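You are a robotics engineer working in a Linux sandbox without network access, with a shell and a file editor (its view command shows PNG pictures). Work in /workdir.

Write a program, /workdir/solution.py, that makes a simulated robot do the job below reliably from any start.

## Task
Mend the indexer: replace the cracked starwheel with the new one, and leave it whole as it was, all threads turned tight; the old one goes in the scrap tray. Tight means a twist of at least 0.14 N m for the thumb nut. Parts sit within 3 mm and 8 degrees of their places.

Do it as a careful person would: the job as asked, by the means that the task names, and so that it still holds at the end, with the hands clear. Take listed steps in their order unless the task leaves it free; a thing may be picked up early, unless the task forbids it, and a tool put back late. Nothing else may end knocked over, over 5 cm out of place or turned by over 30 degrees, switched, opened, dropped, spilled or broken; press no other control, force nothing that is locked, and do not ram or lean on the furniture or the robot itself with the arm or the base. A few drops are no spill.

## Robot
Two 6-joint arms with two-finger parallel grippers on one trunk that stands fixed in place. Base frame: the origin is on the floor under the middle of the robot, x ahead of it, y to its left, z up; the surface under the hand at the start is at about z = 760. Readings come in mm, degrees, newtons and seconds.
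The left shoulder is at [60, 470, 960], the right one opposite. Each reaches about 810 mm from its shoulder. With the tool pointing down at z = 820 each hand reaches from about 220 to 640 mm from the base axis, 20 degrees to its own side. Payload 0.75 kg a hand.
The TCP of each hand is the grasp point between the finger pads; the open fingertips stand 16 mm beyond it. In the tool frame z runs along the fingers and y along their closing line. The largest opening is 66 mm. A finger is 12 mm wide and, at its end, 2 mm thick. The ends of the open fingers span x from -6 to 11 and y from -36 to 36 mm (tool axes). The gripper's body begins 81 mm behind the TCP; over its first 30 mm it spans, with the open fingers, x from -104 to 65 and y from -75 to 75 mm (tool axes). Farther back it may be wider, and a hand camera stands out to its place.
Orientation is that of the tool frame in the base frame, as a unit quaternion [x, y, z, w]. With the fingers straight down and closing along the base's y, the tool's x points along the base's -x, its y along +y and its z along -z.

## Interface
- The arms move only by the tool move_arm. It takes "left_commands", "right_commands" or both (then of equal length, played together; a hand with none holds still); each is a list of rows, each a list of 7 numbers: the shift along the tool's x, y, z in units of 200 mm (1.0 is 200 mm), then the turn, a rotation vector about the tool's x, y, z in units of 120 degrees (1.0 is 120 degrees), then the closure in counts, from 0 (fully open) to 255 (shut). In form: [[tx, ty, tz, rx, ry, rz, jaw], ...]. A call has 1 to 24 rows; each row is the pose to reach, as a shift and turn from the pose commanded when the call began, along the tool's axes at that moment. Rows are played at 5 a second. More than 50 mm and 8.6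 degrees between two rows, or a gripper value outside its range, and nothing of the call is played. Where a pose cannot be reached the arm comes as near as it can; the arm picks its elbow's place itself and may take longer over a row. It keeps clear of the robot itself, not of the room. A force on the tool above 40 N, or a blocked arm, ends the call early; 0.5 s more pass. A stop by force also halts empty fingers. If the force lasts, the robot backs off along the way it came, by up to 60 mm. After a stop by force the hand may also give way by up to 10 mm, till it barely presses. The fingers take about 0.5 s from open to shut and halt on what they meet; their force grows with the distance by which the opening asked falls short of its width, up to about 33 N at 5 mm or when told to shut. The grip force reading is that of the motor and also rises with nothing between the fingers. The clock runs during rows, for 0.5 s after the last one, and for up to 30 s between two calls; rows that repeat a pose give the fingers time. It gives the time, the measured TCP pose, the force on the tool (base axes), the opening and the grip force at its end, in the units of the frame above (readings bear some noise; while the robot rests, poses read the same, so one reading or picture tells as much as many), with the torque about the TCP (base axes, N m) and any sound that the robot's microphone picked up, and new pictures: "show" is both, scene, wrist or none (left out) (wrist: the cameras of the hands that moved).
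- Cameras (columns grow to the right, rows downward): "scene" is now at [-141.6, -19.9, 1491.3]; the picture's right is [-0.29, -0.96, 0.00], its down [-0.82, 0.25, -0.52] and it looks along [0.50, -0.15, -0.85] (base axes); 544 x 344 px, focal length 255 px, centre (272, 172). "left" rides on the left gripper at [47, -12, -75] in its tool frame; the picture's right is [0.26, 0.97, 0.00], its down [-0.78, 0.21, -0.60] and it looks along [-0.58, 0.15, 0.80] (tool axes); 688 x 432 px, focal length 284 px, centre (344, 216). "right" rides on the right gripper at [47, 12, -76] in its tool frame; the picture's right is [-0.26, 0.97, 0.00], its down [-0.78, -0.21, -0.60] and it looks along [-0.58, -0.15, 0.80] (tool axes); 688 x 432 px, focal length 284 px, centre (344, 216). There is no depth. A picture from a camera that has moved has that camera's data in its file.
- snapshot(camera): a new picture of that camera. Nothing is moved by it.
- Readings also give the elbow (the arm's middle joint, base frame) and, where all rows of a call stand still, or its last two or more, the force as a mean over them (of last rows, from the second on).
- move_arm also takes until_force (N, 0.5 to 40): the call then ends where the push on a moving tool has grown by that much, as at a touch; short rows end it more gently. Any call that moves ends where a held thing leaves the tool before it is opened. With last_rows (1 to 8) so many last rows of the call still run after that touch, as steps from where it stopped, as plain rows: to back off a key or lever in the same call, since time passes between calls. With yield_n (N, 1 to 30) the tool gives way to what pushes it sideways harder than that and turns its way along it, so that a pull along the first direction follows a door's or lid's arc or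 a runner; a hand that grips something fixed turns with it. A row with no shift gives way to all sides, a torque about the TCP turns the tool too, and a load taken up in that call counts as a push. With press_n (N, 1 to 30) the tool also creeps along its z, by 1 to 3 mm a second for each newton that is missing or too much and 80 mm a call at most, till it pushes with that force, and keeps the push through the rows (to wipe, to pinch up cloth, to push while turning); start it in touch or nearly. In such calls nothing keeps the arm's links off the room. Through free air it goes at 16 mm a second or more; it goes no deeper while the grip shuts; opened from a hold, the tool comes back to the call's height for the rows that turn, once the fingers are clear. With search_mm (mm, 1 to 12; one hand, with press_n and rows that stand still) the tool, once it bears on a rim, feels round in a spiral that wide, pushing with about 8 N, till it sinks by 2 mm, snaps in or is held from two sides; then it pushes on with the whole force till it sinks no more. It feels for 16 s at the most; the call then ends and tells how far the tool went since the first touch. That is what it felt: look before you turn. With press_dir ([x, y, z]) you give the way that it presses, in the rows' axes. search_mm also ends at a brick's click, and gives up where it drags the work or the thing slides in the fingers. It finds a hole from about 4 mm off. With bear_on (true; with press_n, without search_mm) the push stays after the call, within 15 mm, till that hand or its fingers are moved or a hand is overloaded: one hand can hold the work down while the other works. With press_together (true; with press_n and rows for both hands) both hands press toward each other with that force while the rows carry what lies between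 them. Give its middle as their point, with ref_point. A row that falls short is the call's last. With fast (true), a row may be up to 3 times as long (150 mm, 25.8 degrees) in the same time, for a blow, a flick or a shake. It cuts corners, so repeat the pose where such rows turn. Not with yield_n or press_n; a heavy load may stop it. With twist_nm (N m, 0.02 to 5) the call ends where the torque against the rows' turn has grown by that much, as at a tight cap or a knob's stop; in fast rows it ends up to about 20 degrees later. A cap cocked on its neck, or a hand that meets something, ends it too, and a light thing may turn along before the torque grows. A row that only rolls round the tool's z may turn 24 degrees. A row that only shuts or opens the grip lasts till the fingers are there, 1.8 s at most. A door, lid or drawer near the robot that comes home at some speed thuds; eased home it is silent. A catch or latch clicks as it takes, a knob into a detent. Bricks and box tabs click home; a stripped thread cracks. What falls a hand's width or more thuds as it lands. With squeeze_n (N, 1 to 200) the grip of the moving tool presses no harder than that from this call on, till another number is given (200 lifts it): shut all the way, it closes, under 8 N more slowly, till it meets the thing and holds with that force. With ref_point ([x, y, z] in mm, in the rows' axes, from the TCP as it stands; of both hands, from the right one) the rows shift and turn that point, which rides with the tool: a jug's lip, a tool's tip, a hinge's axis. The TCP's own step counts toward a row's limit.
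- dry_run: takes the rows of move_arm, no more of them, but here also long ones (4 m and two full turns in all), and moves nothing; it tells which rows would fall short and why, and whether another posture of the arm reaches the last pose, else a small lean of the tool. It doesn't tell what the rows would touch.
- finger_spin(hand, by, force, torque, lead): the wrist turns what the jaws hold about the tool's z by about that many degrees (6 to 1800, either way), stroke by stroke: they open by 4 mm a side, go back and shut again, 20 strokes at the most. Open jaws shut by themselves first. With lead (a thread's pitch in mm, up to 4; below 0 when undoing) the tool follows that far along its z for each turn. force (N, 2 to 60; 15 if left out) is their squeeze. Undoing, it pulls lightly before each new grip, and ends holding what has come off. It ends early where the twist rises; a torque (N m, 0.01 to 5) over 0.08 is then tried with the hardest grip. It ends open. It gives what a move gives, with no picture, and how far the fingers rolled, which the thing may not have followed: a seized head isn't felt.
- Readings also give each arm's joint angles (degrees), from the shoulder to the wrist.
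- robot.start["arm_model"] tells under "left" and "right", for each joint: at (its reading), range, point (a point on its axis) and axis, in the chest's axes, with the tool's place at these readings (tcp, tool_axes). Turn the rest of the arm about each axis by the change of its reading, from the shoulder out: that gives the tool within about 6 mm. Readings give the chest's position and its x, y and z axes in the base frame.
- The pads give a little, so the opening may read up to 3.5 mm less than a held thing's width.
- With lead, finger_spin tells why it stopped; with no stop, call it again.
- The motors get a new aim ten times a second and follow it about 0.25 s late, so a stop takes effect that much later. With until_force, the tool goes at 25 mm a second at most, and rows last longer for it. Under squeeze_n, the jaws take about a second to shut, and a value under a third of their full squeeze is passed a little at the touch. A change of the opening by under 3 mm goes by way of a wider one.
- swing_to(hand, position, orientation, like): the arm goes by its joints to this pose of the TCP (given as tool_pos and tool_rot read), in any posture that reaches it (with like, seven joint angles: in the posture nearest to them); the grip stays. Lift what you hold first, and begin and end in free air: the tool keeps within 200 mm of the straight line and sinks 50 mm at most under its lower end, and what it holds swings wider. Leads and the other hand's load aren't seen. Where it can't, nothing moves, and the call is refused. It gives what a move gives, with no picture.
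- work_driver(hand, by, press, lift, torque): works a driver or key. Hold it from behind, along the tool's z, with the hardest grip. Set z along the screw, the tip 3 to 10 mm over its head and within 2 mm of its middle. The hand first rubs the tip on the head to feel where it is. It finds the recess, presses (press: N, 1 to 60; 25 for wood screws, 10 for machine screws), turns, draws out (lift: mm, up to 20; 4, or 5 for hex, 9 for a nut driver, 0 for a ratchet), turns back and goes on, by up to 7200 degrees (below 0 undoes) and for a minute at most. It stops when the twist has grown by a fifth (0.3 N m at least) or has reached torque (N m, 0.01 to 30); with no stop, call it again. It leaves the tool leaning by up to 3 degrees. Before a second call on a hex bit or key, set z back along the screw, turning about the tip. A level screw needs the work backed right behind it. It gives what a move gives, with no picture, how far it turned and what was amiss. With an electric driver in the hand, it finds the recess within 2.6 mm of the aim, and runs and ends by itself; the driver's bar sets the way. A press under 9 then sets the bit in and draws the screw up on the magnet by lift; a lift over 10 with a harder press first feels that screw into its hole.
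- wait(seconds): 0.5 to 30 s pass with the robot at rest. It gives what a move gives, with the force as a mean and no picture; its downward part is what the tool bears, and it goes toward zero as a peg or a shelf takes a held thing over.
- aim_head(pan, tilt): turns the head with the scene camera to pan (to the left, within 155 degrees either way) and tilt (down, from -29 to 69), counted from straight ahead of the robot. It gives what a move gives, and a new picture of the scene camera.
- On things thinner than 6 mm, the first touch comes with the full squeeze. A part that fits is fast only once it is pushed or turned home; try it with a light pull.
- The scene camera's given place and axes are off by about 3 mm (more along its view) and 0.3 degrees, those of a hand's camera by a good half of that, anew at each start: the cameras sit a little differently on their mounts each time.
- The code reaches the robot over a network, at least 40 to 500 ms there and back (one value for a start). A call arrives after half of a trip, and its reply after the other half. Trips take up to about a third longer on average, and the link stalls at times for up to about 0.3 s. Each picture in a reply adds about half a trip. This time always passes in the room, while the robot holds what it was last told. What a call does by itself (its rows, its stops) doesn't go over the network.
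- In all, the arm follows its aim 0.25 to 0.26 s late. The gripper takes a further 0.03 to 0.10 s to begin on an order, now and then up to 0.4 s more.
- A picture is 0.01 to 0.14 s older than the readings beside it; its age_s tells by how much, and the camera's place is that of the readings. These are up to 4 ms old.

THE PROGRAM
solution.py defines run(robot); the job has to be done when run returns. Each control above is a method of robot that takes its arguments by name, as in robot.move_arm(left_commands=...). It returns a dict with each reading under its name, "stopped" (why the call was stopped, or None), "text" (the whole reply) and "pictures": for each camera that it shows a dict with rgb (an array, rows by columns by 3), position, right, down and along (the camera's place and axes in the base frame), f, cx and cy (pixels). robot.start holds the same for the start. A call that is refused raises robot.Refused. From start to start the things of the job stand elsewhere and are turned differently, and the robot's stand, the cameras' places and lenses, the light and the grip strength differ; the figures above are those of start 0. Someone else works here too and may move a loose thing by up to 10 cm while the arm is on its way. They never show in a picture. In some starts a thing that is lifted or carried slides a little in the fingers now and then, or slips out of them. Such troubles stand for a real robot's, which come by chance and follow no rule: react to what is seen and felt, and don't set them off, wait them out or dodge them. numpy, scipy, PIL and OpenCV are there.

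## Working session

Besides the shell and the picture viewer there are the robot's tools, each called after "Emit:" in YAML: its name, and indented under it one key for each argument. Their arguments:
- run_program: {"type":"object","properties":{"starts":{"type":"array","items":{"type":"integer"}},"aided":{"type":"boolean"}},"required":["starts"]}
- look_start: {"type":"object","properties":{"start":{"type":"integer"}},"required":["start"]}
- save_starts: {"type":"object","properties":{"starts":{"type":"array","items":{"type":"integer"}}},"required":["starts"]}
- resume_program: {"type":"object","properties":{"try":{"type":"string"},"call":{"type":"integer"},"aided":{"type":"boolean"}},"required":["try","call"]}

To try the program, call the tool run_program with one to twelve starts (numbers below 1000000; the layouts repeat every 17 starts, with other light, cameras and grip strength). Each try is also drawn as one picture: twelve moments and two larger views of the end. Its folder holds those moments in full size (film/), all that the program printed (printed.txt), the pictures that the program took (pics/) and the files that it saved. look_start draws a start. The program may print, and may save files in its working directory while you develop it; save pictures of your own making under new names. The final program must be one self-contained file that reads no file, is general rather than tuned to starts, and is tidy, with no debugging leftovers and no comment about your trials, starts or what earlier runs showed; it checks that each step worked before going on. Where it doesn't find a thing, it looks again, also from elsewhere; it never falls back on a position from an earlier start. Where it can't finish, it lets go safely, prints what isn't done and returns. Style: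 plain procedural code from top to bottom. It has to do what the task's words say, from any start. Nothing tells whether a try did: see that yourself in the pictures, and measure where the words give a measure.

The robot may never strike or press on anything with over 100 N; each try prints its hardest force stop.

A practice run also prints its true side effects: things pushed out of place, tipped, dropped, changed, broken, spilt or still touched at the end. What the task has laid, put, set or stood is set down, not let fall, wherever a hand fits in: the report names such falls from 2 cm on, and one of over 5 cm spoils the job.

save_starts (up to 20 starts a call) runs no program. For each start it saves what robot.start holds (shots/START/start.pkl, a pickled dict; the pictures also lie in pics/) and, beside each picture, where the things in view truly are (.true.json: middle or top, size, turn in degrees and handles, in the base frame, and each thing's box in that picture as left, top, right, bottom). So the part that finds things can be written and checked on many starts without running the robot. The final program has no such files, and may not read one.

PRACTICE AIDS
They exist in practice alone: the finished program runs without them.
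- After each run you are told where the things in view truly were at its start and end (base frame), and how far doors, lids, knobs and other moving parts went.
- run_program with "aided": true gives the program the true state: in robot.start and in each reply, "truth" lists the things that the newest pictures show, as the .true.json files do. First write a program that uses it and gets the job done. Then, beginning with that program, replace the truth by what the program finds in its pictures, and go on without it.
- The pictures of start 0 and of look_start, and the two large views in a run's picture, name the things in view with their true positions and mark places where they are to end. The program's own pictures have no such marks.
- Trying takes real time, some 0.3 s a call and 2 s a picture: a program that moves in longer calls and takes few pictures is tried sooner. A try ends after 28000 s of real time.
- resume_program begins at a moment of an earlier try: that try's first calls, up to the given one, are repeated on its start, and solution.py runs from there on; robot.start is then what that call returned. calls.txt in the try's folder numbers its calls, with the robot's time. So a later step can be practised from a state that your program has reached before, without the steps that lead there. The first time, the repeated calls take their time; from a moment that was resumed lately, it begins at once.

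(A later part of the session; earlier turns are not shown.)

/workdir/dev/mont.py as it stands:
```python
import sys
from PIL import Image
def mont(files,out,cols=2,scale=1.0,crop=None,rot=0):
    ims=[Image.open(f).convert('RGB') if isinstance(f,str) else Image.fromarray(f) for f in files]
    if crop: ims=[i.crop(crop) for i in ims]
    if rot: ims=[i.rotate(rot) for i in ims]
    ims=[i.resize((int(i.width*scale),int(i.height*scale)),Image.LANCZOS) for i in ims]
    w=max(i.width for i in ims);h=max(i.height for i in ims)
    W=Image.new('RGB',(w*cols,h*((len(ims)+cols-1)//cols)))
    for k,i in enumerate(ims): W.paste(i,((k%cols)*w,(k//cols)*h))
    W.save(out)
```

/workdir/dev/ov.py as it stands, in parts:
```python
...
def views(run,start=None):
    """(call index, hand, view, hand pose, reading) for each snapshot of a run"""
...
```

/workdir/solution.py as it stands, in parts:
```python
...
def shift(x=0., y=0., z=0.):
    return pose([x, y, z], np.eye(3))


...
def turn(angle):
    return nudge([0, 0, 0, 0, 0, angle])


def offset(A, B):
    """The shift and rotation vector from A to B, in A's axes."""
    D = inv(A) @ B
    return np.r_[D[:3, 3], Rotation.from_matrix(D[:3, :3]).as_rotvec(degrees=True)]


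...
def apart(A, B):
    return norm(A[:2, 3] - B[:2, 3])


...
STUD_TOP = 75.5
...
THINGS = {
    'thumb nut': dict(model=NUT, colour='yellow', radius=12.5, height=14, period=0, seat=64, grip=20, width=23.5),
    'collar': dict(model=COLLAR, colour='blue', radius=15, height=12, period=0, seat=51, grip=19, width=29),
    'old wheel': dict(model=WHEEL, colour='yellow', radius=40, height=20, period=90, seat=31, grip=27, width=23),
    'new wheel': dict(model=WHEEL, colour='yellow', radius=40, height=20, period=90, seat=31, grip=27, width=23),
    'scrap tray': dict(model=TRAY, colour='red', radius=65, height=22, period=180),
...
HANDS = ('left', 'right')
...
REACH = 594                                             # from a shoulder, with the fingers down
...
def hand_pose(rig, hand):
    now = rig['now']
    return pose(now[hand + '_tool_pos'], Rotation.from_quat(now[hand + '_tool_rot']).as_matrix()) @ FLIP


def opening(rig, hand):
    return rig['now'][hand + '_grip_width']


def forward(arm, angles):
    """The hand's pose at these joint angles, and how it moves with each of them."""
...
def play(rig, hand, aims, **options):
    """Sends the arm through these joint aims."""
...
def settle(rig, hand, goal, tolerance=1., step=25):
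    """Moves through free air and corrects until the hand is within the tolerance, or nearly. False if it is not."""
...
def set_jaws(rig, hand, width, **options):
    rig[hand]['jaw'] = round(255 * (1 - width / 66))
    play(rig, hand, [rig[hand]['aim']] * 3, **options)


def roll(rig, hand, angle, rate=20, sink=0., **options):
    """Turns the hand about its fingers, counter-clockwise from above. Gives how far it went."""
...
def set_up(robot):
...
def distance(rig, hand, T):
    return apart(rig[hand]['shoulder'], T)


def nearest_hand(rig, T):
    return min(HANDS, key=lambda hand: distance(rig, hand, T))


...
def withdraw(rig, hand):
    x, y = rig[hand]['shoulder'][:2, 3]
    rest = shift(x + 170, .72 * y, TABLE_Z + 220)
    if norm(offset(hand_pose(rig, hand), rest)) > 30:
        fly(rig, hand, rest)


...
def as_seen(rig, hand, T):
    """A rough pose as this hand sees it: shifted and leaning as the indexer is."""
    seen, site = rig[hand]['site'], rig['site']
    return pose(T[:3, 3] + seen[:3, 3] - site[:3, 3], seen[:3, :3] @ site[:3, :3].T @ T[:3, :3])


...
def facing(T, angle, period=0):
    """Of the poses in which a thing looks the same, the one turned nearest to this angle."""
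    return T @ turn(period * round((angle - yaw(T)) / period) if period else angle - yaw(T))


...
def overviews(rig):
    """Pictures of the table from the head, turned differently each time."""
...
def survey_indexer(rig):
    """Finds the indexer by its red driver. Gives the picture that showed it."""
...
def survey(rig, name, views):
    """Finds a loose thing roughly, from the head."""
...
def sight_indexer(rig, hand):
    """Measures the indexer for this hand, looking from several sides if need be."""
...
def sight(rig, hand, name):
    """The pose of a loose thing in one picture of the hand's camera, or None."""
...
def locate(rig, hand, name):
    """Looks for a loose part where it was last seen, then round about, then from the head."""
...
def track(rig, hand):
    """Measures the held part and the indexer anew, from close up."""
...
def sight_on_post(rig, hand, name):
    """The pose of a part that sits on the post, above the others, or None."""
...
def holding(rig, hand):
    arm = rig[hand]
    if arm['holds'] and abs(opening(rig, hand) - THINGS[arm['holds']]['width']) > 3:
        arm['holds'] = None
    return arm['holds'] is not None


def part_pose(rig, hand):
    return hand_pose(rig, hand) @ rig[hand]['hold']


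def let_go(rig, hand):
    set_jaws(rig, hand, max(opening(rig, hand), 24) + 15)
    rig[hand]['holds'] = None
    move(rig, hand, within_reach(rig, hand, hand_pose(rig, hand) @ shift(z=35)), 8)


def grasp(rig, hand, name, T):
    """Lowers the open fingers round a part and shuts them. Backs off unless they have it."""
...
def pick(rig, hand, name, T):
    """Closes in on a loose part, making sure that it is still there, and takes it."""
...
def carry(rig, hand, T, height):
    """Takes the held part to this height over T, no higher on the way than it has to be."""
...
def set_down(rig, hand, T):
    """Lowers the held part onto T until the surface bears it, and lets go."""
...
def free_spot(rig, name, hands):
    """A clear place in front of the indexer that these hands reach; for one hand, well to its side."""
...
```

```bash
cd /workdir/src && cat > p5.py <<'E'
# ---------------------------------------------------------------- work at the post

NUT_LOOSE = 70          # the nut's height where it leaves its thread, whose pitch is 1 mm
STROKE = (-100, 20)     # the hand's turn at the two ends of a stroke
TIGHT = .2              # N m beyond the wrist's friction


def level(rig, hand):
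    """The height of the held part's underside, at the indexer."""
    return offset(rig[hand]['site'], part_pose(rig, hand))[2]


def along_post(rig, hand, height, step=2.5):
    """Moves the held part straight up or down, toward this height."""
    way = rig[hand]['site'][:3, 2] * (height - level(rig, hand))
    move(rig, hand, shift(*way) @ hand_pose(rig, hand), step, touching=True)


def wiggle(rig, hand, radius, twist):
    """Feels round in a spiral with the wrist, while the arm keeps up its push."""
    aim = rig[hand]['aim']
    sway = inv(forward(rig[hand], aim)[1][:2, 3:5])
    aims = []
    for k in range(1, 24):
        r, a = radius * min(1, k / 14, (24 - k) / 2), k * np.pi / 4
        aims.append(aim + np.r_[0, 0, 0, sway @ [r * np.cos(a), r * np.sin(a)], twist * np.sin(k * np.pi / 6) * min(1, k / 12)])
    play(rig, hand, aims + [aim])


def pass_ledge(rig, hand, ledge, radius, twist):
    """Lowers the held part past an edge on which it may catch."""
    for _ in range(4):
        along_post(rig, hand, ledge - 5.5)
        note('down', ledge, offset(rig[hand]['site'], part_pose(rig, hand)), rig['now'][hand + '_contact_force'], truth(rig, rig[hand]['holds']))
        if holding(rig, hand) and level(rig, hand) > ledge - 2.5:
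            wiggle(rig, hand, radius, twist)
            note('wiggled', ledge, offset(rig[hand]['site'], part_pose(rig, hand)), rig['now'][hand + '_contact_force'], truth(rig, rig[hand]['holds']))
        if not holding(rig, hand) or level(rig, hand) < ledge - 2.5:
            return holding(rig, hand)
    return False


def lift_clear(rig, hand):
    """Draws the held part up until it is clear of the post."""
    for _ in range(10):
        if not holding(rig, hand) or level(rig, hand) > STUD_TOP + 6:
            break
        along_post(rig, hand, min(level(rig, hand) + 18, STUD_TOP + 14), 5)
        note('lift', offset(rig[hand]['site'], part_pose(rig, hand)), rig['now'][hand + '_contact_force'], truth(rig, rig[hand]['holds']))
    else:
        name = rig[hand]['holds']
        let_go(rig, hand)
        raise RuntimeError(f'the {name} is stuck on the post')
    if holding(rig, hand):
        track(rig, hand)
    return holding(rig, hand)


def grasp_on_post(rig, hand, name, height, angle):
    """Takes hold of a part that sits on the post at this height."""
    thing, arm = THINGS[name], rig[hand]
    set_jaws(rig, hand, thing['width'] + 15)
    settle(rig, hand, arm['site'] @ shift(z=height + thing['grip'] + 14) @ turn(angle), 2, 10)
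    track(rig, hand)
    return grasp(rig, hand, name, arm['site'] @ shift(z=height) @ turn(angle))


def grip_anew(rig, hand, height, angle):
    """Opens round the nut, turns back to this angle and shuts again."""
    set_jaws(rig, hand, THINGS['thumb nut']['width'] + 15)
    rig[hand]['holds'] = None
    roll(rig, hand, angle - offset(rig[hand]['site'], hand_pose(rig, hand))[5])
    return grasp(rig, hand, 'thumb nut', rig[hand]['site'] @ shift(z=height) @ turn(angle))


def comes_off(rig, hand):
    """Tries the nut with a light pull."""
    start = level(rig, hand)
    for rise in (8, 14):
        along_post(rig, hand, start + rise, 4)
        note('pull', rise, level(rig, hand) - start, rig['now'][hand + '_contact_force'], truth(rig, 'thumb nut'))
        if level(rig, hand) < start + rise - 5:
            along_post(rig, hand, start)
            return False
    return True


def unscrew(rig, hand, height):
    """Turns the held nut, stroke by stroke, until it comes off."""
    for stroke in range(36):
        roll(rig, hand, STROKE[1] - STROKE[0], 20 if stroke else 8)
        height = min(height + 1 / 3, NUT_LOOSE)
        note('undo', stroke, opening(rig, hand), rig['now'][hand + '_wrist_torque'], truth(rig, 'thumb nut'))
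        if height > NUT_LOOSE - .5 and comes_off(rig, hand):
            return True
        if not grip_anew(rig, hand, height, STROKE[0]):
            break
    let_go(rig, hand)
    return False


def take_from_post(rig, hand, name, T):
    """Takes the topmost part off the post."""
    _, _, height, _, _, angle = offset(rig[hand]['site'], T)
    if name in rig['on_post']:
        height = THINGS[name]['seat'] if abs(height - THINGS[name]['seat']) < 2.5 else height
    if not grasp_on_post(rig, hand, name, height, STROKE[0] if name == 'thumb nut' else angle):
        return False
    if name == 'thumb nut' and not unscrew(rig, hand, height):
        return False
    rig['on_post'] = [other for other in rig['on_post'] if other != name]
    rig['places'][name] = rig['site']
    return lift_clear(rig, hand)


def slide_on(rig, hand):
    """Puts the held part over the post and lowers it as far as it goes."""
    arm, name = rig[hand], rig[hand]['holds']
    if not carry(rig, hand, arm['site'], STUD_TOP + 12):
        return False
    track(rig, hand)
    for _ in range(3):
        settle(rig, hand, arm['site'] @ shift(z=STUD_TOP + 6) @ inv(arm['hold']), .8, 6)
        if not holding(rig, hand):
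            return False
        track(rig, hand)
        note('aim', offset(arm['site'], part_pose(rig, hand)), truth(rig, name))
        if apart(np.eye(4), inv(arm['site']) @ part_pose(rig, hand)) < 1.2:
            break
    for ledge, radius, twist in ((STUD_TOP, 3.5, 0), (63.5, 3.5, 0), (38.8, 1.5, 5)):
        if ledge > THINGS[name]['seat'] and not pass_ledge(rig, hand, ledge, radius, twist):
            lift_clear(rig, hand)
            return False
    along_post(rig, hand, (NUT_LOOSE if name == 'thumb nut' else THINGS[name]['seat']) - 4)
    note('seat', offset(arm['site'], part_pose(rig, hand)), rig['now'][hand + '_contact_force'], truth(rig, name))
    return holding(rig, hand)


def twist(rig, hand):
    return rig['now'][hand + '_wrist_torque'][2]


def tighten(rig, hand, friction):
    """Turns on, a degree at a time, until the nut has borne the twist that counts as tight."""
    for _ in range(10):
        roll(rig, hand, -1)
        note('tighten', twist(rig, hand), friction, truth(rig, 'thumb nut'))
        if twist(rig, hand) - friction > TIGHT:
            return True
    return False


def screw_down(rig, hand):
    """Turns the held nut onto its thread and on, stroke by stroke, until it is tight."""
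    seat, height = THINGS['thumb nut']['seat'], NUT_LOOSE
    roll(rig, hand, STROKE[0], 10)
    friction = [twist(rig, hand)]
    for stroke in range(36):
        height = max(height - 1 / 3, seat)
        if not grip_anew(rig, hand, height, STROKE[1]):
            return False
        if stroke < 2:
            along_post(rig, hand, level(rig, hand) - 3)
        gone = roll(rig, hand, STROKE[0] - STROKE[1], 20 if height > seat + 1.2 else 5, twist_nm=TIGHT)
        note('do up', stroke, gone, rig['now'][hand + '_wrist_torque'], truth(rig, 'thumb nut'))
        if not rig['now']['stopped'] and twist(rig, hand) < np.median(friction) + TIGHT / 2:
            friction.append(twist(rig, hand))
        elif tighten(rig, hand, np.median(friction)):
            return True
    return False


# ---------------------------------------------------------------- the job

def take(rig, hand, name):
    """One attempt to get a part into this hand, from the post or from where it lies."""
    withdraw(rig, HANDS[hand == 'left'])
    if 'site' not in rig[hand]:
        sight_indexer(rig, hand)
    if name in rig['on_post'] or apart(rig['places'][name], rig['site']) < 25:
        T = sight_on_post(rig, hand, name)
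        if T is not None:
            return take_from_post(rig, hand, name, T)
        if name in rig['on_post']:
            sight_indexer(rig, hand)
            return False
    T = locate(rig, hand, name)
    return T is not None and pick(rig, hand, name, T)


def fetch(rig, hand, name):
    """Gets a part into this hand. Where it is out of reach, the other hand passes it on by way of the table."""
    for _ in range(8):
        if holding(rig, hand):
            return
        place = rig['site'] if name in rig['on_post'] else rig['places'][name]
        taker = next((h for h in HANDS if holding(rig, h)), None)
        if taker is None:
            taker = hand if distance(rig, hand, place) < REACH - 8 else nearest_hand(rig, place)
            take(rig, taker, name)
        if taker != hand and holding(rig, taker):
            set_down(rig, taker, as_seen(rig, taker, free_spot(rig, name, HANDS)))
    if not holding(rig, hand):
        raise RuntimeError(f'the {name} could not be picked up')


def put_aside(rig, name):
    hand = nearest_hand(rig, rig['site'])
    fetch(rig, hand, name)
    return set_down(rig, hand, as_seen(rig, hand, free_spot(rig, name, [hand])))


def scrap(rig, name):
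    hand = nearest_hand(rig, rig['places']['scrap tray'])
    fetch(rig, hand, name)
    if not carry(rig, hand, facing(as_seen(rig, hand, shift(x=-40) @ rig['places']['scrap tray']), 0), 75):
        return False
    tray = sight(rig, hand, 'scrap tray')
    if tray is None:
        survey(rig, 'scrap tray', overviews(rig))
        return False
    if not set_down(rig, hand, facing(tray, 0, 90) @ shift(z=4)):
        return False
    T = locate(rig, hand, name)
    return T is not None and norm(offset(tray, T)[:3]) < 22


def fit_on(rig, name):
    hand = nearest_hand(rig, rig['site'])
    fetch(rig, hand, name)
    if not slide_on(rig, hand):
        return False
    fast = name != 'thumb nut' or screw_down(rig, hand)
    let_go(rig, hand)
    T = sight_on_post(rig, hand, name)
    if not fast or T is None:
        return False
    miss = offset(rig[hand]['site'] @ shift(z=THINGS[name]['seat']), T)
    if norm(miss[:3]) > 2.5 or norm(miss[3:]) > 6:
        return False
    rig['on_post'].append(name)
    del rig['places'][name]
    return True


STEPS = [(put_aside, 'thumb nut', 'taking off the thumb nut'),
         (put_aside, 'collar', 'taking off the collar'),
         (scrap, 'old wheel', 'putting the cracked starwheel in the scrap tray'),
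         (fit_on, 'new wheel', 'fitting the new starwheel'),
         (fit_on, 'collar', 'fitting the collar'),
         (fit_on, 'thumb nut', 'screwing the thumb nut tight')]


def survey_all(rig):
    view = survey_indexer(rig)
    for name in ('scrap tray', 'new wheel'):
        if not survey(rig, name, [view]) and not survey(rig, name, overviews(rig)):
            raise RuntimeError(f'the {name} is nowhere to be seen')


def clear_hands(rig):
    """Sets down whatever is still held and takes both hands away."""
    for hand in HANDS:
        if holding(rig, hand):
            set_down(rig, hand, as_seen(rig, hand, free_spot(rig, rig[hand]['holds'], [hand])))
        withdraw(rig, hand)


def run(robot):
    rig, left = set_up(robot), list(STEPS)
    try:
        survey_all(rig)
        for step, name, words in STEPS:
            if not any(step(rig, name) for _ in range(5)):
                raise RuntimeError(f'{words} keeps failing')
            left.pop(0)
            checkpoint(rig, words)
    except (RuntimeError, robot.Refused) as trouble:
        print(f'Stopped: {trouble}. Not done: {", ".join(words for _, _, words in left)}.')
    try:
        clear_hands(rig)
    except robot.Refused as trouble:
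        print(f'The hands could not be taken clear: {trouble}')
    if not left:
        print('The indexer is mended and the cracked starwheel is in the scrap tray.')
E
cat > x_dev.py <<'E'


import pickle, os, sys
np.set_printoptions(precision=1,suppress=True,linewidth=200)
TN={'thumb nut':'thumb nut','collar':'thrust collar','old wheel':'cracked starwheel','new wheel':'new starwheel'}
def truth(rig,name):
    for t in rig['now'].get('truth',[]):
        if t['name']==TN.get(name,name) and 'size' in t and 'centre' in t: return (t['centre'][0],t['centre'][1],t['foot_top_z'][0]-760,t['yaw'],t['tilt'])
    return ''
class Logged:
    def __init__(s,robot,n=0): s.robot=robot; s.log=[]; s.start=robot.start; s.Refused=robot.Refused; s.n=n
    def __getattr__(s,name):
        if name.startswith('__'): raise AttributeError(name)
        def f(**kw):
            r=getattr(s.robot,name)(**kw); s.log.append((name,kw,r)); s.n+=1
            if r.get('stopped'): print('      STOP',s.n,r['stopped'])
            if r.get('sound'): print('      SOUND',s.n,r['sound'])
            return r
        return f
def checkpoint(rig,tag):
    n=rig['robot'].n
    pickle.dump({k:v for k,v in rig.items() if k!='robot'},open(f'ck{n}.pkl','wb')); print('CHECKPOINT',tag,n,rig['now']['time'])
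def restore(robot,run,n):
    rig=pickle.load(open(f'/workdir/runs/{run}/ck{n}.pkl','rb')); rig['robot']=robot; robot.n=n
    return rig
VERBOSE=False
def traced(f):
    def g(rig,hand,*a,**k):
        e=f(rig,hand,*a,**k)
        if VERBOSE or norm(e[:3])>8 and not k.get('touching'): print('     ',rig['robot'].n,f.__name__,hand[0],hand_pose(rig,hand)[:3,3],e,rig['now'][hand+'_contact_force'],opening(rig,hand))
        return e
    return g
move=traced(move); trim=traced(trim)
LOG=[None]
def note(*a):
    def f(x):
        if isinstance(x,np.ndarray) and x.shape==(4,4): return str(offset(np.eye(4),x))
        if isinstance(x,(float,np.floating)): return '%.2f'%x
        return str(x)
    print(LOG[0].n if LOG[0] else '',*map(f,a))
main=run
def run(robot):
    L=LOG[0]=Logged(robot)
    try: main(L)
    finally: pickle.dump((robot.start,L.log),open('log.pkl','wb'))
E
cat > build.sh <<'E'
#!/bin/bash
# ./build.sh [extra.py]: development build;  ./build.sh final: the deliverable
cd /workdir/src
join() { for f in p1 p2 p3 p4; do python3 -c "import sys;print(open('$f.py').read().rstrip()+'\n\n')"; done; cat p5.py; }
if [ "$1" = final ]; then join | grep -vE '^\s*(note|checkpoint)\(' > ../solution.py
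else { join; cat x_dev.py; [ -n "$1" ] && cat "$@"; } > ../solution.py; fi
python3 -c "exec(open('../solution.py').read())"; wc -l ../solution.py
E
./build.sh
```

```text
1137 ../solution.py
```

Emit:
run_program:
  starts: [1]
  aided: true

```text
start 1: the program ran to its end; ended at 484 s after 294 calls; force stops 0; side effects: none; picture: runs/015_start1/film.png
truly, at the start (base frame, mm): new starwheel middle [378.0, -336.0, 770.0], turned -124.0 degrees; thrust collar middle [410.0, -38.0, 817.0], turned -90.0 degrees; thumb nut middle [410.0, -38.0, 831.0], turned -90.0 degrees; cracked starwheel middle [410.0, -38.0, 801.0], turned -90.0 degrees; scrap tray top [320.0, 120.0, 764.0], turned -90.0 degrees; scrap tray middle [320.0, 120.0, 771.0], turned -90.0 degrees; indexer leaflet middle [494.0, 272.0, 893.0], turned -89.0 degrees; driver disc middle [412.0, -95.0, 794.0], turned to 0.0 degrees (shut 0.0, open 360.0)
truly, at the end (base frame, mm): new starwheel middle [410.0, -38.0, 801.0], turned -90.0 degrees; thrust collar middle [410.0, -38.0, 817.0], turned -68.0 degrees; thumb nut middle [305.0, -121.0, 767.0], turned -18.0 degrees; cracked starwheel middle [322.0, 114.0, 774.0], turned -90.0 degrees; scrap tray top [320.0, 120.0, 764.0], turned -90.0 degrees; indexer leaflet middle [494.0, 272.0, 893.0], turned -89.0 degrees; scrap tray middle [320.0, 120.0, 771.0], turned -90.0 degrees; driver disc middle [412.0, -95.0, 794.0], turned to -0.0 degrees (shut 0.0, open 360.0)
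truly, parts that move: driver disc turns from 0 (shut) to 360 (open) degrees: 0 at the start, 0 to 0 on the way, -0 at the end
 -0.1]
227 closer collar 0.90 [ 256.8 -101.   756.2   -2.3   -3.7   -0.1]
229 grasp collar 29.00 [  0.1   0.  -19.8  -0.1   0.2  -0.2]
232 held 0.91 [ -1.5  -0.3 -20.    0.    2.1  -0.2]
232 site 0.85 [ 0.9 -0.6  0.2  0.1  0.2 -0.3]
237 held 0.86 [ -1.6  -0.3 -19.8   0.1   2.2  -0.2]
237 site 0.86 [-0.2  0.   0.3  0.1 -0.1  0.1]
237 aim [ 0.2  0.7 83.   0.2  0.1 -0.2] (410.0, -38.0, 84.0, -67.0, 1)
238 down 75.50 [ 2.   3.2 74.8  0.5 -0.4 -0.4] [0.6, 0.6, 4.0] (412.0, -36.0, 75.0, -67.0, 2)
239 wiggled 75.50 [ 0.5 -0.4 70.4 -0.2 -0.2 -0.4] [-5.5, -5.9, 0.8] (411.0, -39.0, 71.0, -68.0, 1)
240 down 63.50 [ 0.3  1.3 62.1  0.1 -0.4 -0.2] [-1.3, -1.9, 2.8] (412.0, -38.0, 63.0, -67.0, 1)
241 wiggled 63.50 [-1.2  0.8 58.5 -0.3 -0.4 -0.5] [-1.5, -0.2, 1.2] (410.0, -38.0, 59.0, -68.0, 1)
242 seat [-1.5  1.9 51.6 -0.3 -0.4 -0.6] [-0.7, -0.9, 3.2] (410.0, -38.0, 52.0, -68.0, 1)
245 site 0.79 [ 0.4  0.3  0.  -0.   0.1 -0.1]
245 on post collar 0.95 [ 0.1  0.2 50.3 -0.  -0.   0. ] (410.0, -38.0, 51.0, -68.0, 0)
CHECKPOINT fitting the collar 245 415.1
247 sight thumb nut 0.84 [ 322.4 -122.8  747.4   -2.2   -3.5    2. ] (305.0, -121.0, 0.0, -18.0, 0)
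250 closer thumb nut 0.35 [ 317.3 -122.7  743.6   -2.2   -3.5   -0.1]
253 sight thumb nut 0.84 [ 320.8 -123.6  748.    -2.2   -3.5    2. ] (305.0, -121.0, 0.0, -18.0, 0)
256 closer thumb nut 0.38 [ 316.4 -122.3  744.4   -2.2   -3.6   -0.1]
259 sight thumb nut 0.89 [ 320.7 -123.7  747.8   -2.2   -3.5    2. ] (305.0, -121.0, 0.0, -18.0, 0)
262 closer thumb nut 0.36 [ 316.6 -122.4  744.3   -2.1   -3.6   -0.1]
265 sight thumb nut 0.81 [ 320.9 -123.5  747.7   -2.2   -3.5    2. ] (305.0, -121.0, 0.0, -18.0, 0)
268 closer thumb nut 0.35 [ 316.1 -123.3  744.2   -2.2   -3.5   -0.1]
271 sight thumb nut 0.82 [ 321.2 -122.9  747.6   -2.2   -3.5    2. ] (305.0, -121.0, 0.0, -18.0, 0)
274 closer thumb nut 0.35 [ 316.9 -122.6  744.    -2.2   -3.6   -0.1]
277 sight thumb nut 0.79 [ 320.5 -123.5  747.7   -2.2   -3.5    2. ] (305.0, -121.0, 0.0, -18.0, 0)
280 closer thumb nut 0.36 [ 316.8 -123.1  744.3   -2.2   -3.5   -0.1]
283 sight thumb nut 0.85 [ 321.1 -123.6  747.9   -2.2   -3.5    2. ] (305.0, -121.0, 0.0, -18.0, 0)
286 closer thumb nut 0.40 [ 316.5 -122.6  744.3   -2.2   -3.6   -0.1]
289 sight thumb nut 0.82 [ 320.9 -123.4  747.7   -2.2   -3.5    2. ] (305.0, -121.0, 0.0, -18.0, 0)
292 closer thumb nut 0.36 [ 316.6 -122.4  744.1   -2.2   -3.6   -0.1]
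Stopped: the thumb nut could not be picked up. Not done: screwing the thumb nut tight.
```

```bash
cd /workdir; cut -c1-190 runs/015_start1/printed.txt | head -130; ls runs/015_start1/pics | tail -30
```

```text
3 survey indexer 0.89 [401.5 -37.5 759.7   0.    0.1  -0.5]
3 survey scrap tray [315.7 120.2 752.6   0.1   0.  178.3] (320.0, 120.0, 0.0, -90.0, 0)
3 survey new wheel [ 367.4 -332.   760.1    0.     0.    55.9] (378.0, -336.0, 0.0, -124.0, 0)
      4 move r [356.6 -39.4 896.6] [-0.1  2.3 13.4  1.3 -0.7 -0. ] [-4.9, -8.2, -0.5] 65.9
5 indexer right 0.88 [422.3 -40.2 758.9  -2.5  -3.8   1.5]
7 site 0.92 [-2.2  0.7 -1.2  0.1  0.2 -0.1]
7 on post thumb nut 0.88 [-0.   0.  63.3 -0.  -0.  -0. ] (410.0, -38.0, 64.0, -90.0, 0)
10 site 0.90 [-1.6  0.9 -1.   0.2 -0.   0.2]
13 grasp thumb nut 23.40 [ -0.7   0.  -19.4   0.1   0.3   0.4]
14 undo 0 23.40 [-0.11, -0.19, -0.11] (410.0, -38.0, 64.0, 30.0, 0)
19 grasp thumb nut 23.50 [  0.4   0.  -19.4   0.3   0.3   0.3]
20 undo 1 23.40 [-0.02, -0.06, -0.1] (410.0, -38.0, 64.0, 149.0, 0)
24 grasp thumb nut 23.50 [  0.6   0.  -20.9   0.2   0.2  -0.1]
25 undo 2 23.50 [0.0, -0.1, -0.15] (410.0, -38.0, 65.0, -92.0, 0)
29 grasp thumb nut 23.70 [ -0.9   0.  -19.1   0.4   0.3  -0.5]
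30 undo 3 23.50 [-0.22, -0.01, -0.12] (410.0, -38.0, 65.0, 28.0, 0)
33 grasp thumb nut 23.70 [ -0.1   0.  -19.7   0.4   0.2  -0.7]
34 undo 4 23.70 [-0.03, -0.11, -0.09] (410.0, -38.0, 65.0, 146.0, 0)
38 grasp thumb nut 23.70 [ -0.    0.  -19.9   0.4   0.2  -0.2]
39 undo 5 23.70 [-0.18, -0.11, -0.09] (410.0, -38.0, 66.0, -95.0, 0)
43 grasp thumb nut 23.80 [ -0.2   0.  -20.5   0.4   0.3  -0.7]
44 undo 6 23.70 [-0.1, 0.12, -0.11] (410.0, -38.0, 66.0, 24.0, 0)
49 grasp thumb nut 23.80 [ -0.8   0.  -19.9   0.3   0.4  -0.1]
50 undo 7 23.80 [-0.23, -0.05, -0.1] (410.0, -38.0, 66.0, 143.0, 0)
53 grasp thumb nut 23.80 [ -1.6   0.  -19.    0.5   0.5  -0.7]
54 undo 8 23.80 [-0.11, 0.09, -0.15] (410.0, -38.0, 67.0, -98.0, 0)
59 grasp thumb nut 23.80 [ -0.1   0.  -21.    0.3   0.4  -0.2]
60 undo 9 23.80 [-0.17, -0.06, -0.08] (410.0, -38.0, 67.0, 19.0, 0)
65 grasp thumb nut 23.80 [  0.2   0.  -21.2   0.2   0.2   0. ]
66 undo 10 23.80 [-0.24, -0.07, -0.06] (410.0, -38.0, 67.0, 137.0, 0)
69 grasp thumb nut 23.80 [  0.1   0.  -20.6   0.3   0.1  -0.7]
70 undo 11 23.80 [-0.17, -0.1, -0.06] (410.0, -38.0, 68.0, -105.0, 0)
73 grasp thumb nut 23.70 [ -0.7   0.  -19.8   0.4   0.2  -0.7]
74 undo 12 23.70 [-0.13, -0.13, -0.08] (410.0, -38.0, 68.0, 14.0, 0)
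78 grasp thumb nut 23.70 [  1.3   0.  -20.5   0.3  -0.3  -0.4]
79 undo 13 23.70 [-0.08, -0.02, -0.11] (410.0, -38.0, 68.0, 132.0, 0)
83 grasp thumb nut 23.50 [  0.9   0.  -18.4   0.   -0.4  -0.4]
84 undo 14 23.20 [-0.15, -0.05, -0.12] (410.0, -38.0, 69.0, -110.0, 0)
89 grasp thumb nut 23.40 [ -0.5   0.  -18.9   0.2  -0.1  -0.4]
90 undo 15 23.40 [0.03, -0.07, -0.09] (410.0, -38.0, 69.0, 7.0, 0)
93 grasp thumb nut 23.20 [  0.1   0.  -19.7   0.2  -0.2  -0.7]
94 undo 16 23.20 [-0.07, -0.08, -0.06] (410.0, -38.0, 69.0, 125.0, 0)
95 pull 8 0.02 [0.0, -0.3, -12.7] (410.0, -38.0, 69.0, 125.0, 0)
100 grasp thumb nut 23.20 [  0.    0.  -20.8  -0.2  -0.1  -0.1]
101 undo 17 23.20 [-0.15, 0.12, -0.12] (410.0, -38.0, 70.0, -116.0, 0)
102 pull 8 0.21 [-2.9, -4.6, -18.6] (410.0, -38.0, 70.0, -116.0, 0)
109 grasp thumb nut 23.40 [ -0.6   0.  -20.5   0.2   0.1   0.3]
110 undo 18 23.40 [-0.11, 0.0, -0.08] (410.0, -38.0, 70.0, 3.0, 1)
111 pull 8 6.21 [0.0, 1.1, -3.9] (409.0, -39.0, 76.0, 4.0, 1)
112 pull 14 14.48 [-1.1, -1.5, -2.5] (409.0, -39.0, 84.0, 4.0, 1)
113 held 0.71 [ -1.   -0.1 -20.6   0.2   0.9   0.3]
113 site 0.90 [ 1.4 -0.6  0.1 -0.3 -0.2  0. ]
119 put thumb nut 0 [ 289.1 -117.   760.     0.     0.    -1. ] (305.0, -121.0, 0.0, -18.0, 0)
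CHECKPOINT taking off the thumb nut 119 203.8
122 site 0.92 [-0.1  0.3  0.9  0.2  0.2 -0. ]
122 on post collar 0.95 [ 0.  -0.  50.5  0.  -0.   0. ] (410.0, -38.0, 51.0, -90.0, 0)
125 site 0.91 [-1.6  0.7 -0.3 -0.  -0.   0.2]
129 grasp collar 28.80 [  0.7   0.  -18.8   0.   -0.1   0.2]
130 lift [ 0.7 -0.5 65.7  0.1 -0.1 -0. ] [1.5, 0.1, -3.0] (409.0, -39.0, 66.0, -89.0, 0)
131 lift [ 0.9 -1.8 80.9  0.2 -0.2 -0. ] [0.7, 0.8, -3.9] (409.0, -40.0, 81.0, -89.0, 0)
132 lift [ 1.5 -1.7 88.7  0.7 -0.5 -0.1] [4.0, 5.8, -1.4] (409.0, -39.0, 89.0, -89.0, 0)
133 held 0.95 [ -0.2  -0.3 -19.7  -0.    1.1   0.2]
133 site 0.85 [ 1.4 -0.8 -0.3  0.   0.  -0.2]
139 put collar 4 [237.3 -98.5 760.    0.    0.   -0.5] (253.0, -102.0, 0.0, -91.0, 0)
CHECKPOINT taking off the collar 139 235.8
142 site 0.92 [ 0.1  0.4  0.7  0.   0.  -0. ]
142 on post old wheel 0.92 [ 0.1  0.  30.8  0.1 -0.1  0.1] (410.0, -38.0, 31.0, -90.0, 0)
146 site 0.88 [-2.3  1.  -0.7 -0.  -0.   0.2]
149 grasp old wheel 22.70 [  0.9   0.  -25.   -0.2   0.1  -0.1]
150 lift [ 0.9  0.1 46.   0.1 -0.1  0.1] [5.0, 3.9, -6.5] (410.0, -38.0, 46.0, -90.0, 0)
151 lift [ 1.8 -0.5 60.7  0.2 -0.3 -0.2] [5.5, 4.8, -5.0] (410.0, -38.0, 60.0, -90.0, 1)
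152 lift [ 0.9 -3.1 76.  -0.1 -0.2 -0.2] [3.1, 2.7, -2.0] (407.0, -41.0, 76.0, -90.0, 0)
153 lift [-1.2 -5.  87.1 -0.2  0.  -0.2] [0.6, 0.2, -3.6] (405.0, -42.0, 87.0, -90.0, 0)
154 held 0.89 [ -0.5  -0.2 -25.6   0.    0.    0.5]
154 site 0.42 [-0.1 -1.  -0.1 -0.3 -0.6  0.3]
160 put old wheel 4 [262.4 -11.5 760.    0.    0.   -0.6] (275.0, -9.0, 0.0, -91.0, 0)
      163 move l [354.3 -27.2 893.7] [-1.  -4.4 16.3 -1.5 -1.3 -0. ] [-7.5, 12.7, -1.8] 65.9
164 indexer left 0.71 [407.6 -45.8 759.6  -0.6   0.4  -6. ]
166 sight old wheel 0.86 [276.7 -13.8 758.2  -0.1  -0.5  -7.6] (275.0, -9.0, 0.0, -91.0, 0)
169 closer old wheel 0.80 [275.   -9.7 759.5  -0.3   0.1  -7.5]
171 closer old wheel 0.80 [275.2  -9.6 759.8  -0.5   0.3  -7.6]
175 grasp old wheel 22.70 [ -0.1   0.  -26.1  -0.1  -0.3  -0.2]
179 sight scrap tray 0.21 [272.1  45.8 744.2   0.6   1.  170.1] (320.0, 120.0, 0.0, -90.0, 0)
179 sight scrap tray 0.62 [366.2 157.5 757.3  -0.7   0.5  -5.1] (320.0, 120.0, 0.0, -90.0, 0)
179 sight scrap tray 0.67 [321.5 109.2 759.7  -0.9  -0.2 -96. ] (320.0, 120.0, 0.0, -90.0, 0)
185 put old wheel 4 [316.9 116.9 760.    0.    0.   -0.5] (322.0, 114.0, 4.0, -90.0, 0)
188 sight old wheel 0.84 [322.4 109.7 763.3  -0.6  -0.4  84.4] (322.0, 114.0, 4.0, -90.0, 0)
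CHECKPOINT putting the cracked starwheel in the scrap tray 188 317.5
191 sight new wheel 0.88 [ 385.2 -342.9  758.3   -4.4   -0.9   58.6] (378.0, -336.0, 0.0, -124.0, 0)
194 closer new wheel 0.84 [ 381.2 -340.1  758.1   -2.2   -3.   -30.8]
196 closer new wheel 0.84 [ 379.3 -337.2  758.6   -1.8   -2.6  -30.4]
198 grasp new wheel 22.70 [  0.4   0.  -26.7   0.1  -0.3  -0. ]
      200 move r [408.4 -34.8 863.4] [ 1.3  1.5  9.   1.   0.1 -0.1] [-6.7, -9.1, -0.5] 22.7
202 held 0.92 [ -1.1  -0.2 -26.6   0.1   0.2   0.2]
202 site 0.66 [ 3.6 -1.8  0.2 -0.1 -0.2 -0.4]
204 held 0.89 [ -1.1  -0.2 -26.6   0.1   0.1   0.1]
204 site 0.76 [-1.   0.3 -0.   0.   0.2  0.2]
204 aim [ 1.2  0.3 81.5  0.2  0.   0.1] (411.0, -38.0, 82.0, -90.0, 0)
212 held 0.90 [ -1.1  -0.3 -26.6   0.1   0.1   0.1]
212 site 0.77 [ 0.2 -0.  -0.3  0.  -0.  -0. ]
212 aim [-0.3 -0.5 81.3  0.2  0.1  0.1] (410.0, -39.0, 82.0, -90.0, 0)
213 down 75.50 [-1.4 -0.3 69.8  0.1  0.2  0.3] [0.0, 0.2, 1.7] (410.0, -39.0, 70.0, -90.0, 0)
214 down 63.50 [-1.8  0.4 57.3  0.1  0.1  0.3] [0.3, 1.3, 1.9] (410.0, -38.0, 57.0, -90.0, 0)
215 down 38.80 [-3.1  1.7 34.   0.1  0.2  0.6] [-0.1, 1.0, 2.5] (410.0, -38.0, 34.0, -90.0, 0)
216 seat [-3.2  1.9 30.6  0.1  0.1  0.6] [-1.8, -1.0, 8.3] (410.0, -38.0, 31.0, -90.0, 0)
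219 site 0.70 [-1.5  0.7  0.2  0.   0.1  0.3]
219 on post new wheel 0.86 [ 0.2 -0.2 31.   0.1  0.  -0. ] (410.0, -38.0, 31.0, -90.0, 0)
CHECKPOINT fitting the new starwheel 219 366.3
222 sight collar 0.62 [ 269.6 -102.4  747.6   -2.4   -3.6    2.2] (253.0, -102.0, 0.0, -91.0, 0)
222 sight collar 0.66 [ 264.  -101.7  763.4   -2.4   -3.7    1.7] (253.0, -102.0, 0.0, -91.0, 0)
225 closer collar 0.77 [ 258.5 -102.5  758.2   -2.3   -3.8   -0.1]
227 closer collar 0.90 [ 256.8 -101.   756.2   -2.3   -3.7   -0.1]
229 grasp collar 29.00 [  0.1   0.  -19.8  -0.1   0.2  -0.2]
232 held 0.91 [ -1.5  -0.3 -20.    0.    2.1  -0.2]
232 site 0.85 [ 0.9 -0.6  0.2  0.1  0.2 -0.3]
237 held 0.86 [ -1.6  -0.3 -19.8   0.1   2.2  -0.2]
237 site 0.86 [-0.2  0.   0.3  0.1 -0.1  0.1]
237 aim [ 0.2  0.7 83.   0.2  0.1 -0.2] (410.0, -38.0, 84.0, -67.0, 1)
238 down 75.50 [ 2.   3.2 74.8  0.5 -0.4 -0.4] [0.6, 0.6, 4.0] (412.0, -36.0, 75.0, -67.0, 2)
239 wiggled 75.50 [ 0.5 -0.4 70.4 -0.2 -0.2 -0.4] [-5.5, -5.9, 0.8] (411.0, -39.0, 71.0, -68.0, 1)
240 down 63.50 [ 0.3  1.3 62.1  0.1 -0.4 -0.2] [-1.3, -1.9, 2.8] (412.0, -38.0, 63.0, -67.0, 1)
241 wiggled 63.50 [-1.2  0.8 58.5 -0.3 -0.4 -0.5] [-1.5, -0.2, 1.2] (410.0, -38.0, 59.0, -68.0, 1)
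242 seat [-1.5  1.9 51.6 -0.3 -0.4 -0.6] [-0.7, -0.9, 3.2] (410.0, -38.0, 52.0, -68.0, 1)
245 site 0.79 [ 0.4  0.3  0.  -0.   0.1 -0.1]
245 on post collar 0.95 [ 0.1  0.2 50.3 -0.  -0.   0. ] (410.0, -38.0, 51.0, -68.0, 0)
CHECKPOINT fitting the collar 245 415.1
247 sight thumb nut 0.84 [ 322.4 -122.8  747.4   -2.2   -3.5    2. ] (305.0, -121.0, 0.0, -18.0, 0)
250 closer thumb nut 0.35 [ 317.3 -122.7  743.6   -2.2   -3.5   -0.1]
253 sight thumb nut 0.84 [ 320.8 -123.6  748.    -2.2   -3.5    2. ] (305.0, -121.0, 0.0, -18.0, 0)
256 closer thumb nut 0.38 [ 316.4 -122.3  744.4   -2.2   -3.6   -0.1]
290_right.json
290_right.png
294_right.json
294_right.png
297_right.json
297_right.png
300_right.json
300_right.png
303_right.json
303_right.png
306_right.json
306_right.png
309_right.json
309_right.png
313_right.json
313_right.png
316_right.json
316_right.png
319_right.json
319_right.png
322_right.json
322_right.png
325_right.json
325_right.png
328_right.json
328_right.png
332_right.json
332_right.png
335_right.json
335_right.png
```

View /workdir/runs/015_start1/film.png

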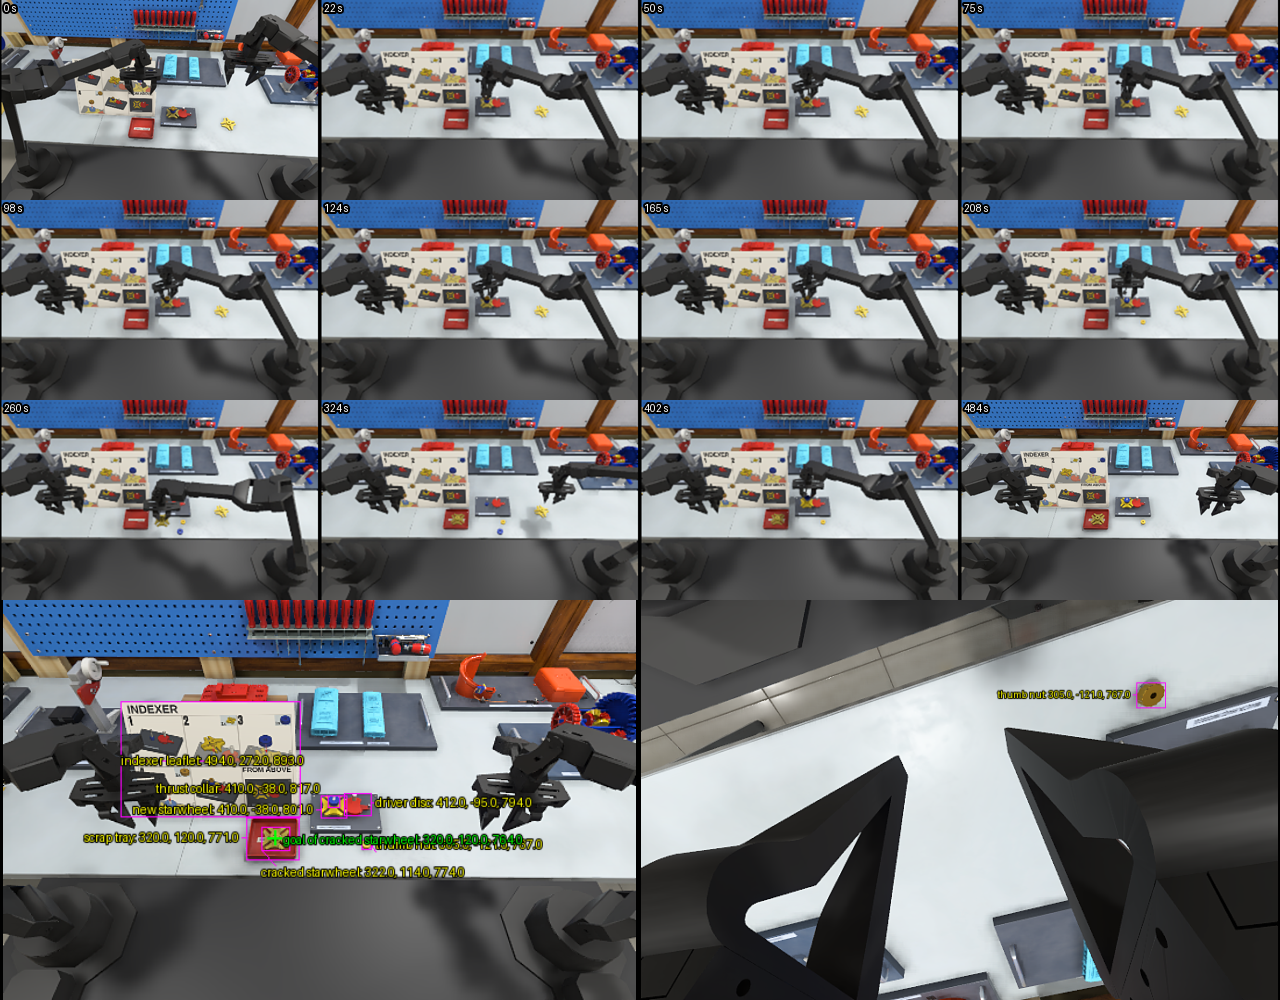

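```bash
cd /workdir && cat > dev/v1.py <<'E'
from ov import *
V={i:(h,v,H,n) for i,h,v,H,n in views('015_start1')}
print(sorted(V))
ims=[V[i][1]['rgb'] for i in (179,154,222,250)]
mont(ims,'/workdir/pics/m1.png',2,1.0)
E
cd dev && python3 v1.py
```

```text
[5, 7, 10, 113, 122, 125, 133, 142, 146, 154, 164, 166, 169, 171, 179, 188, 191, 194, 196, 202, 204, 212, 219, 222, 225, 227, 232, 237, 245, 247, 250, 253, 256, 259, 262, 265, 268, 271, 274, 277, 280, 283, 286, 289, 292]
```

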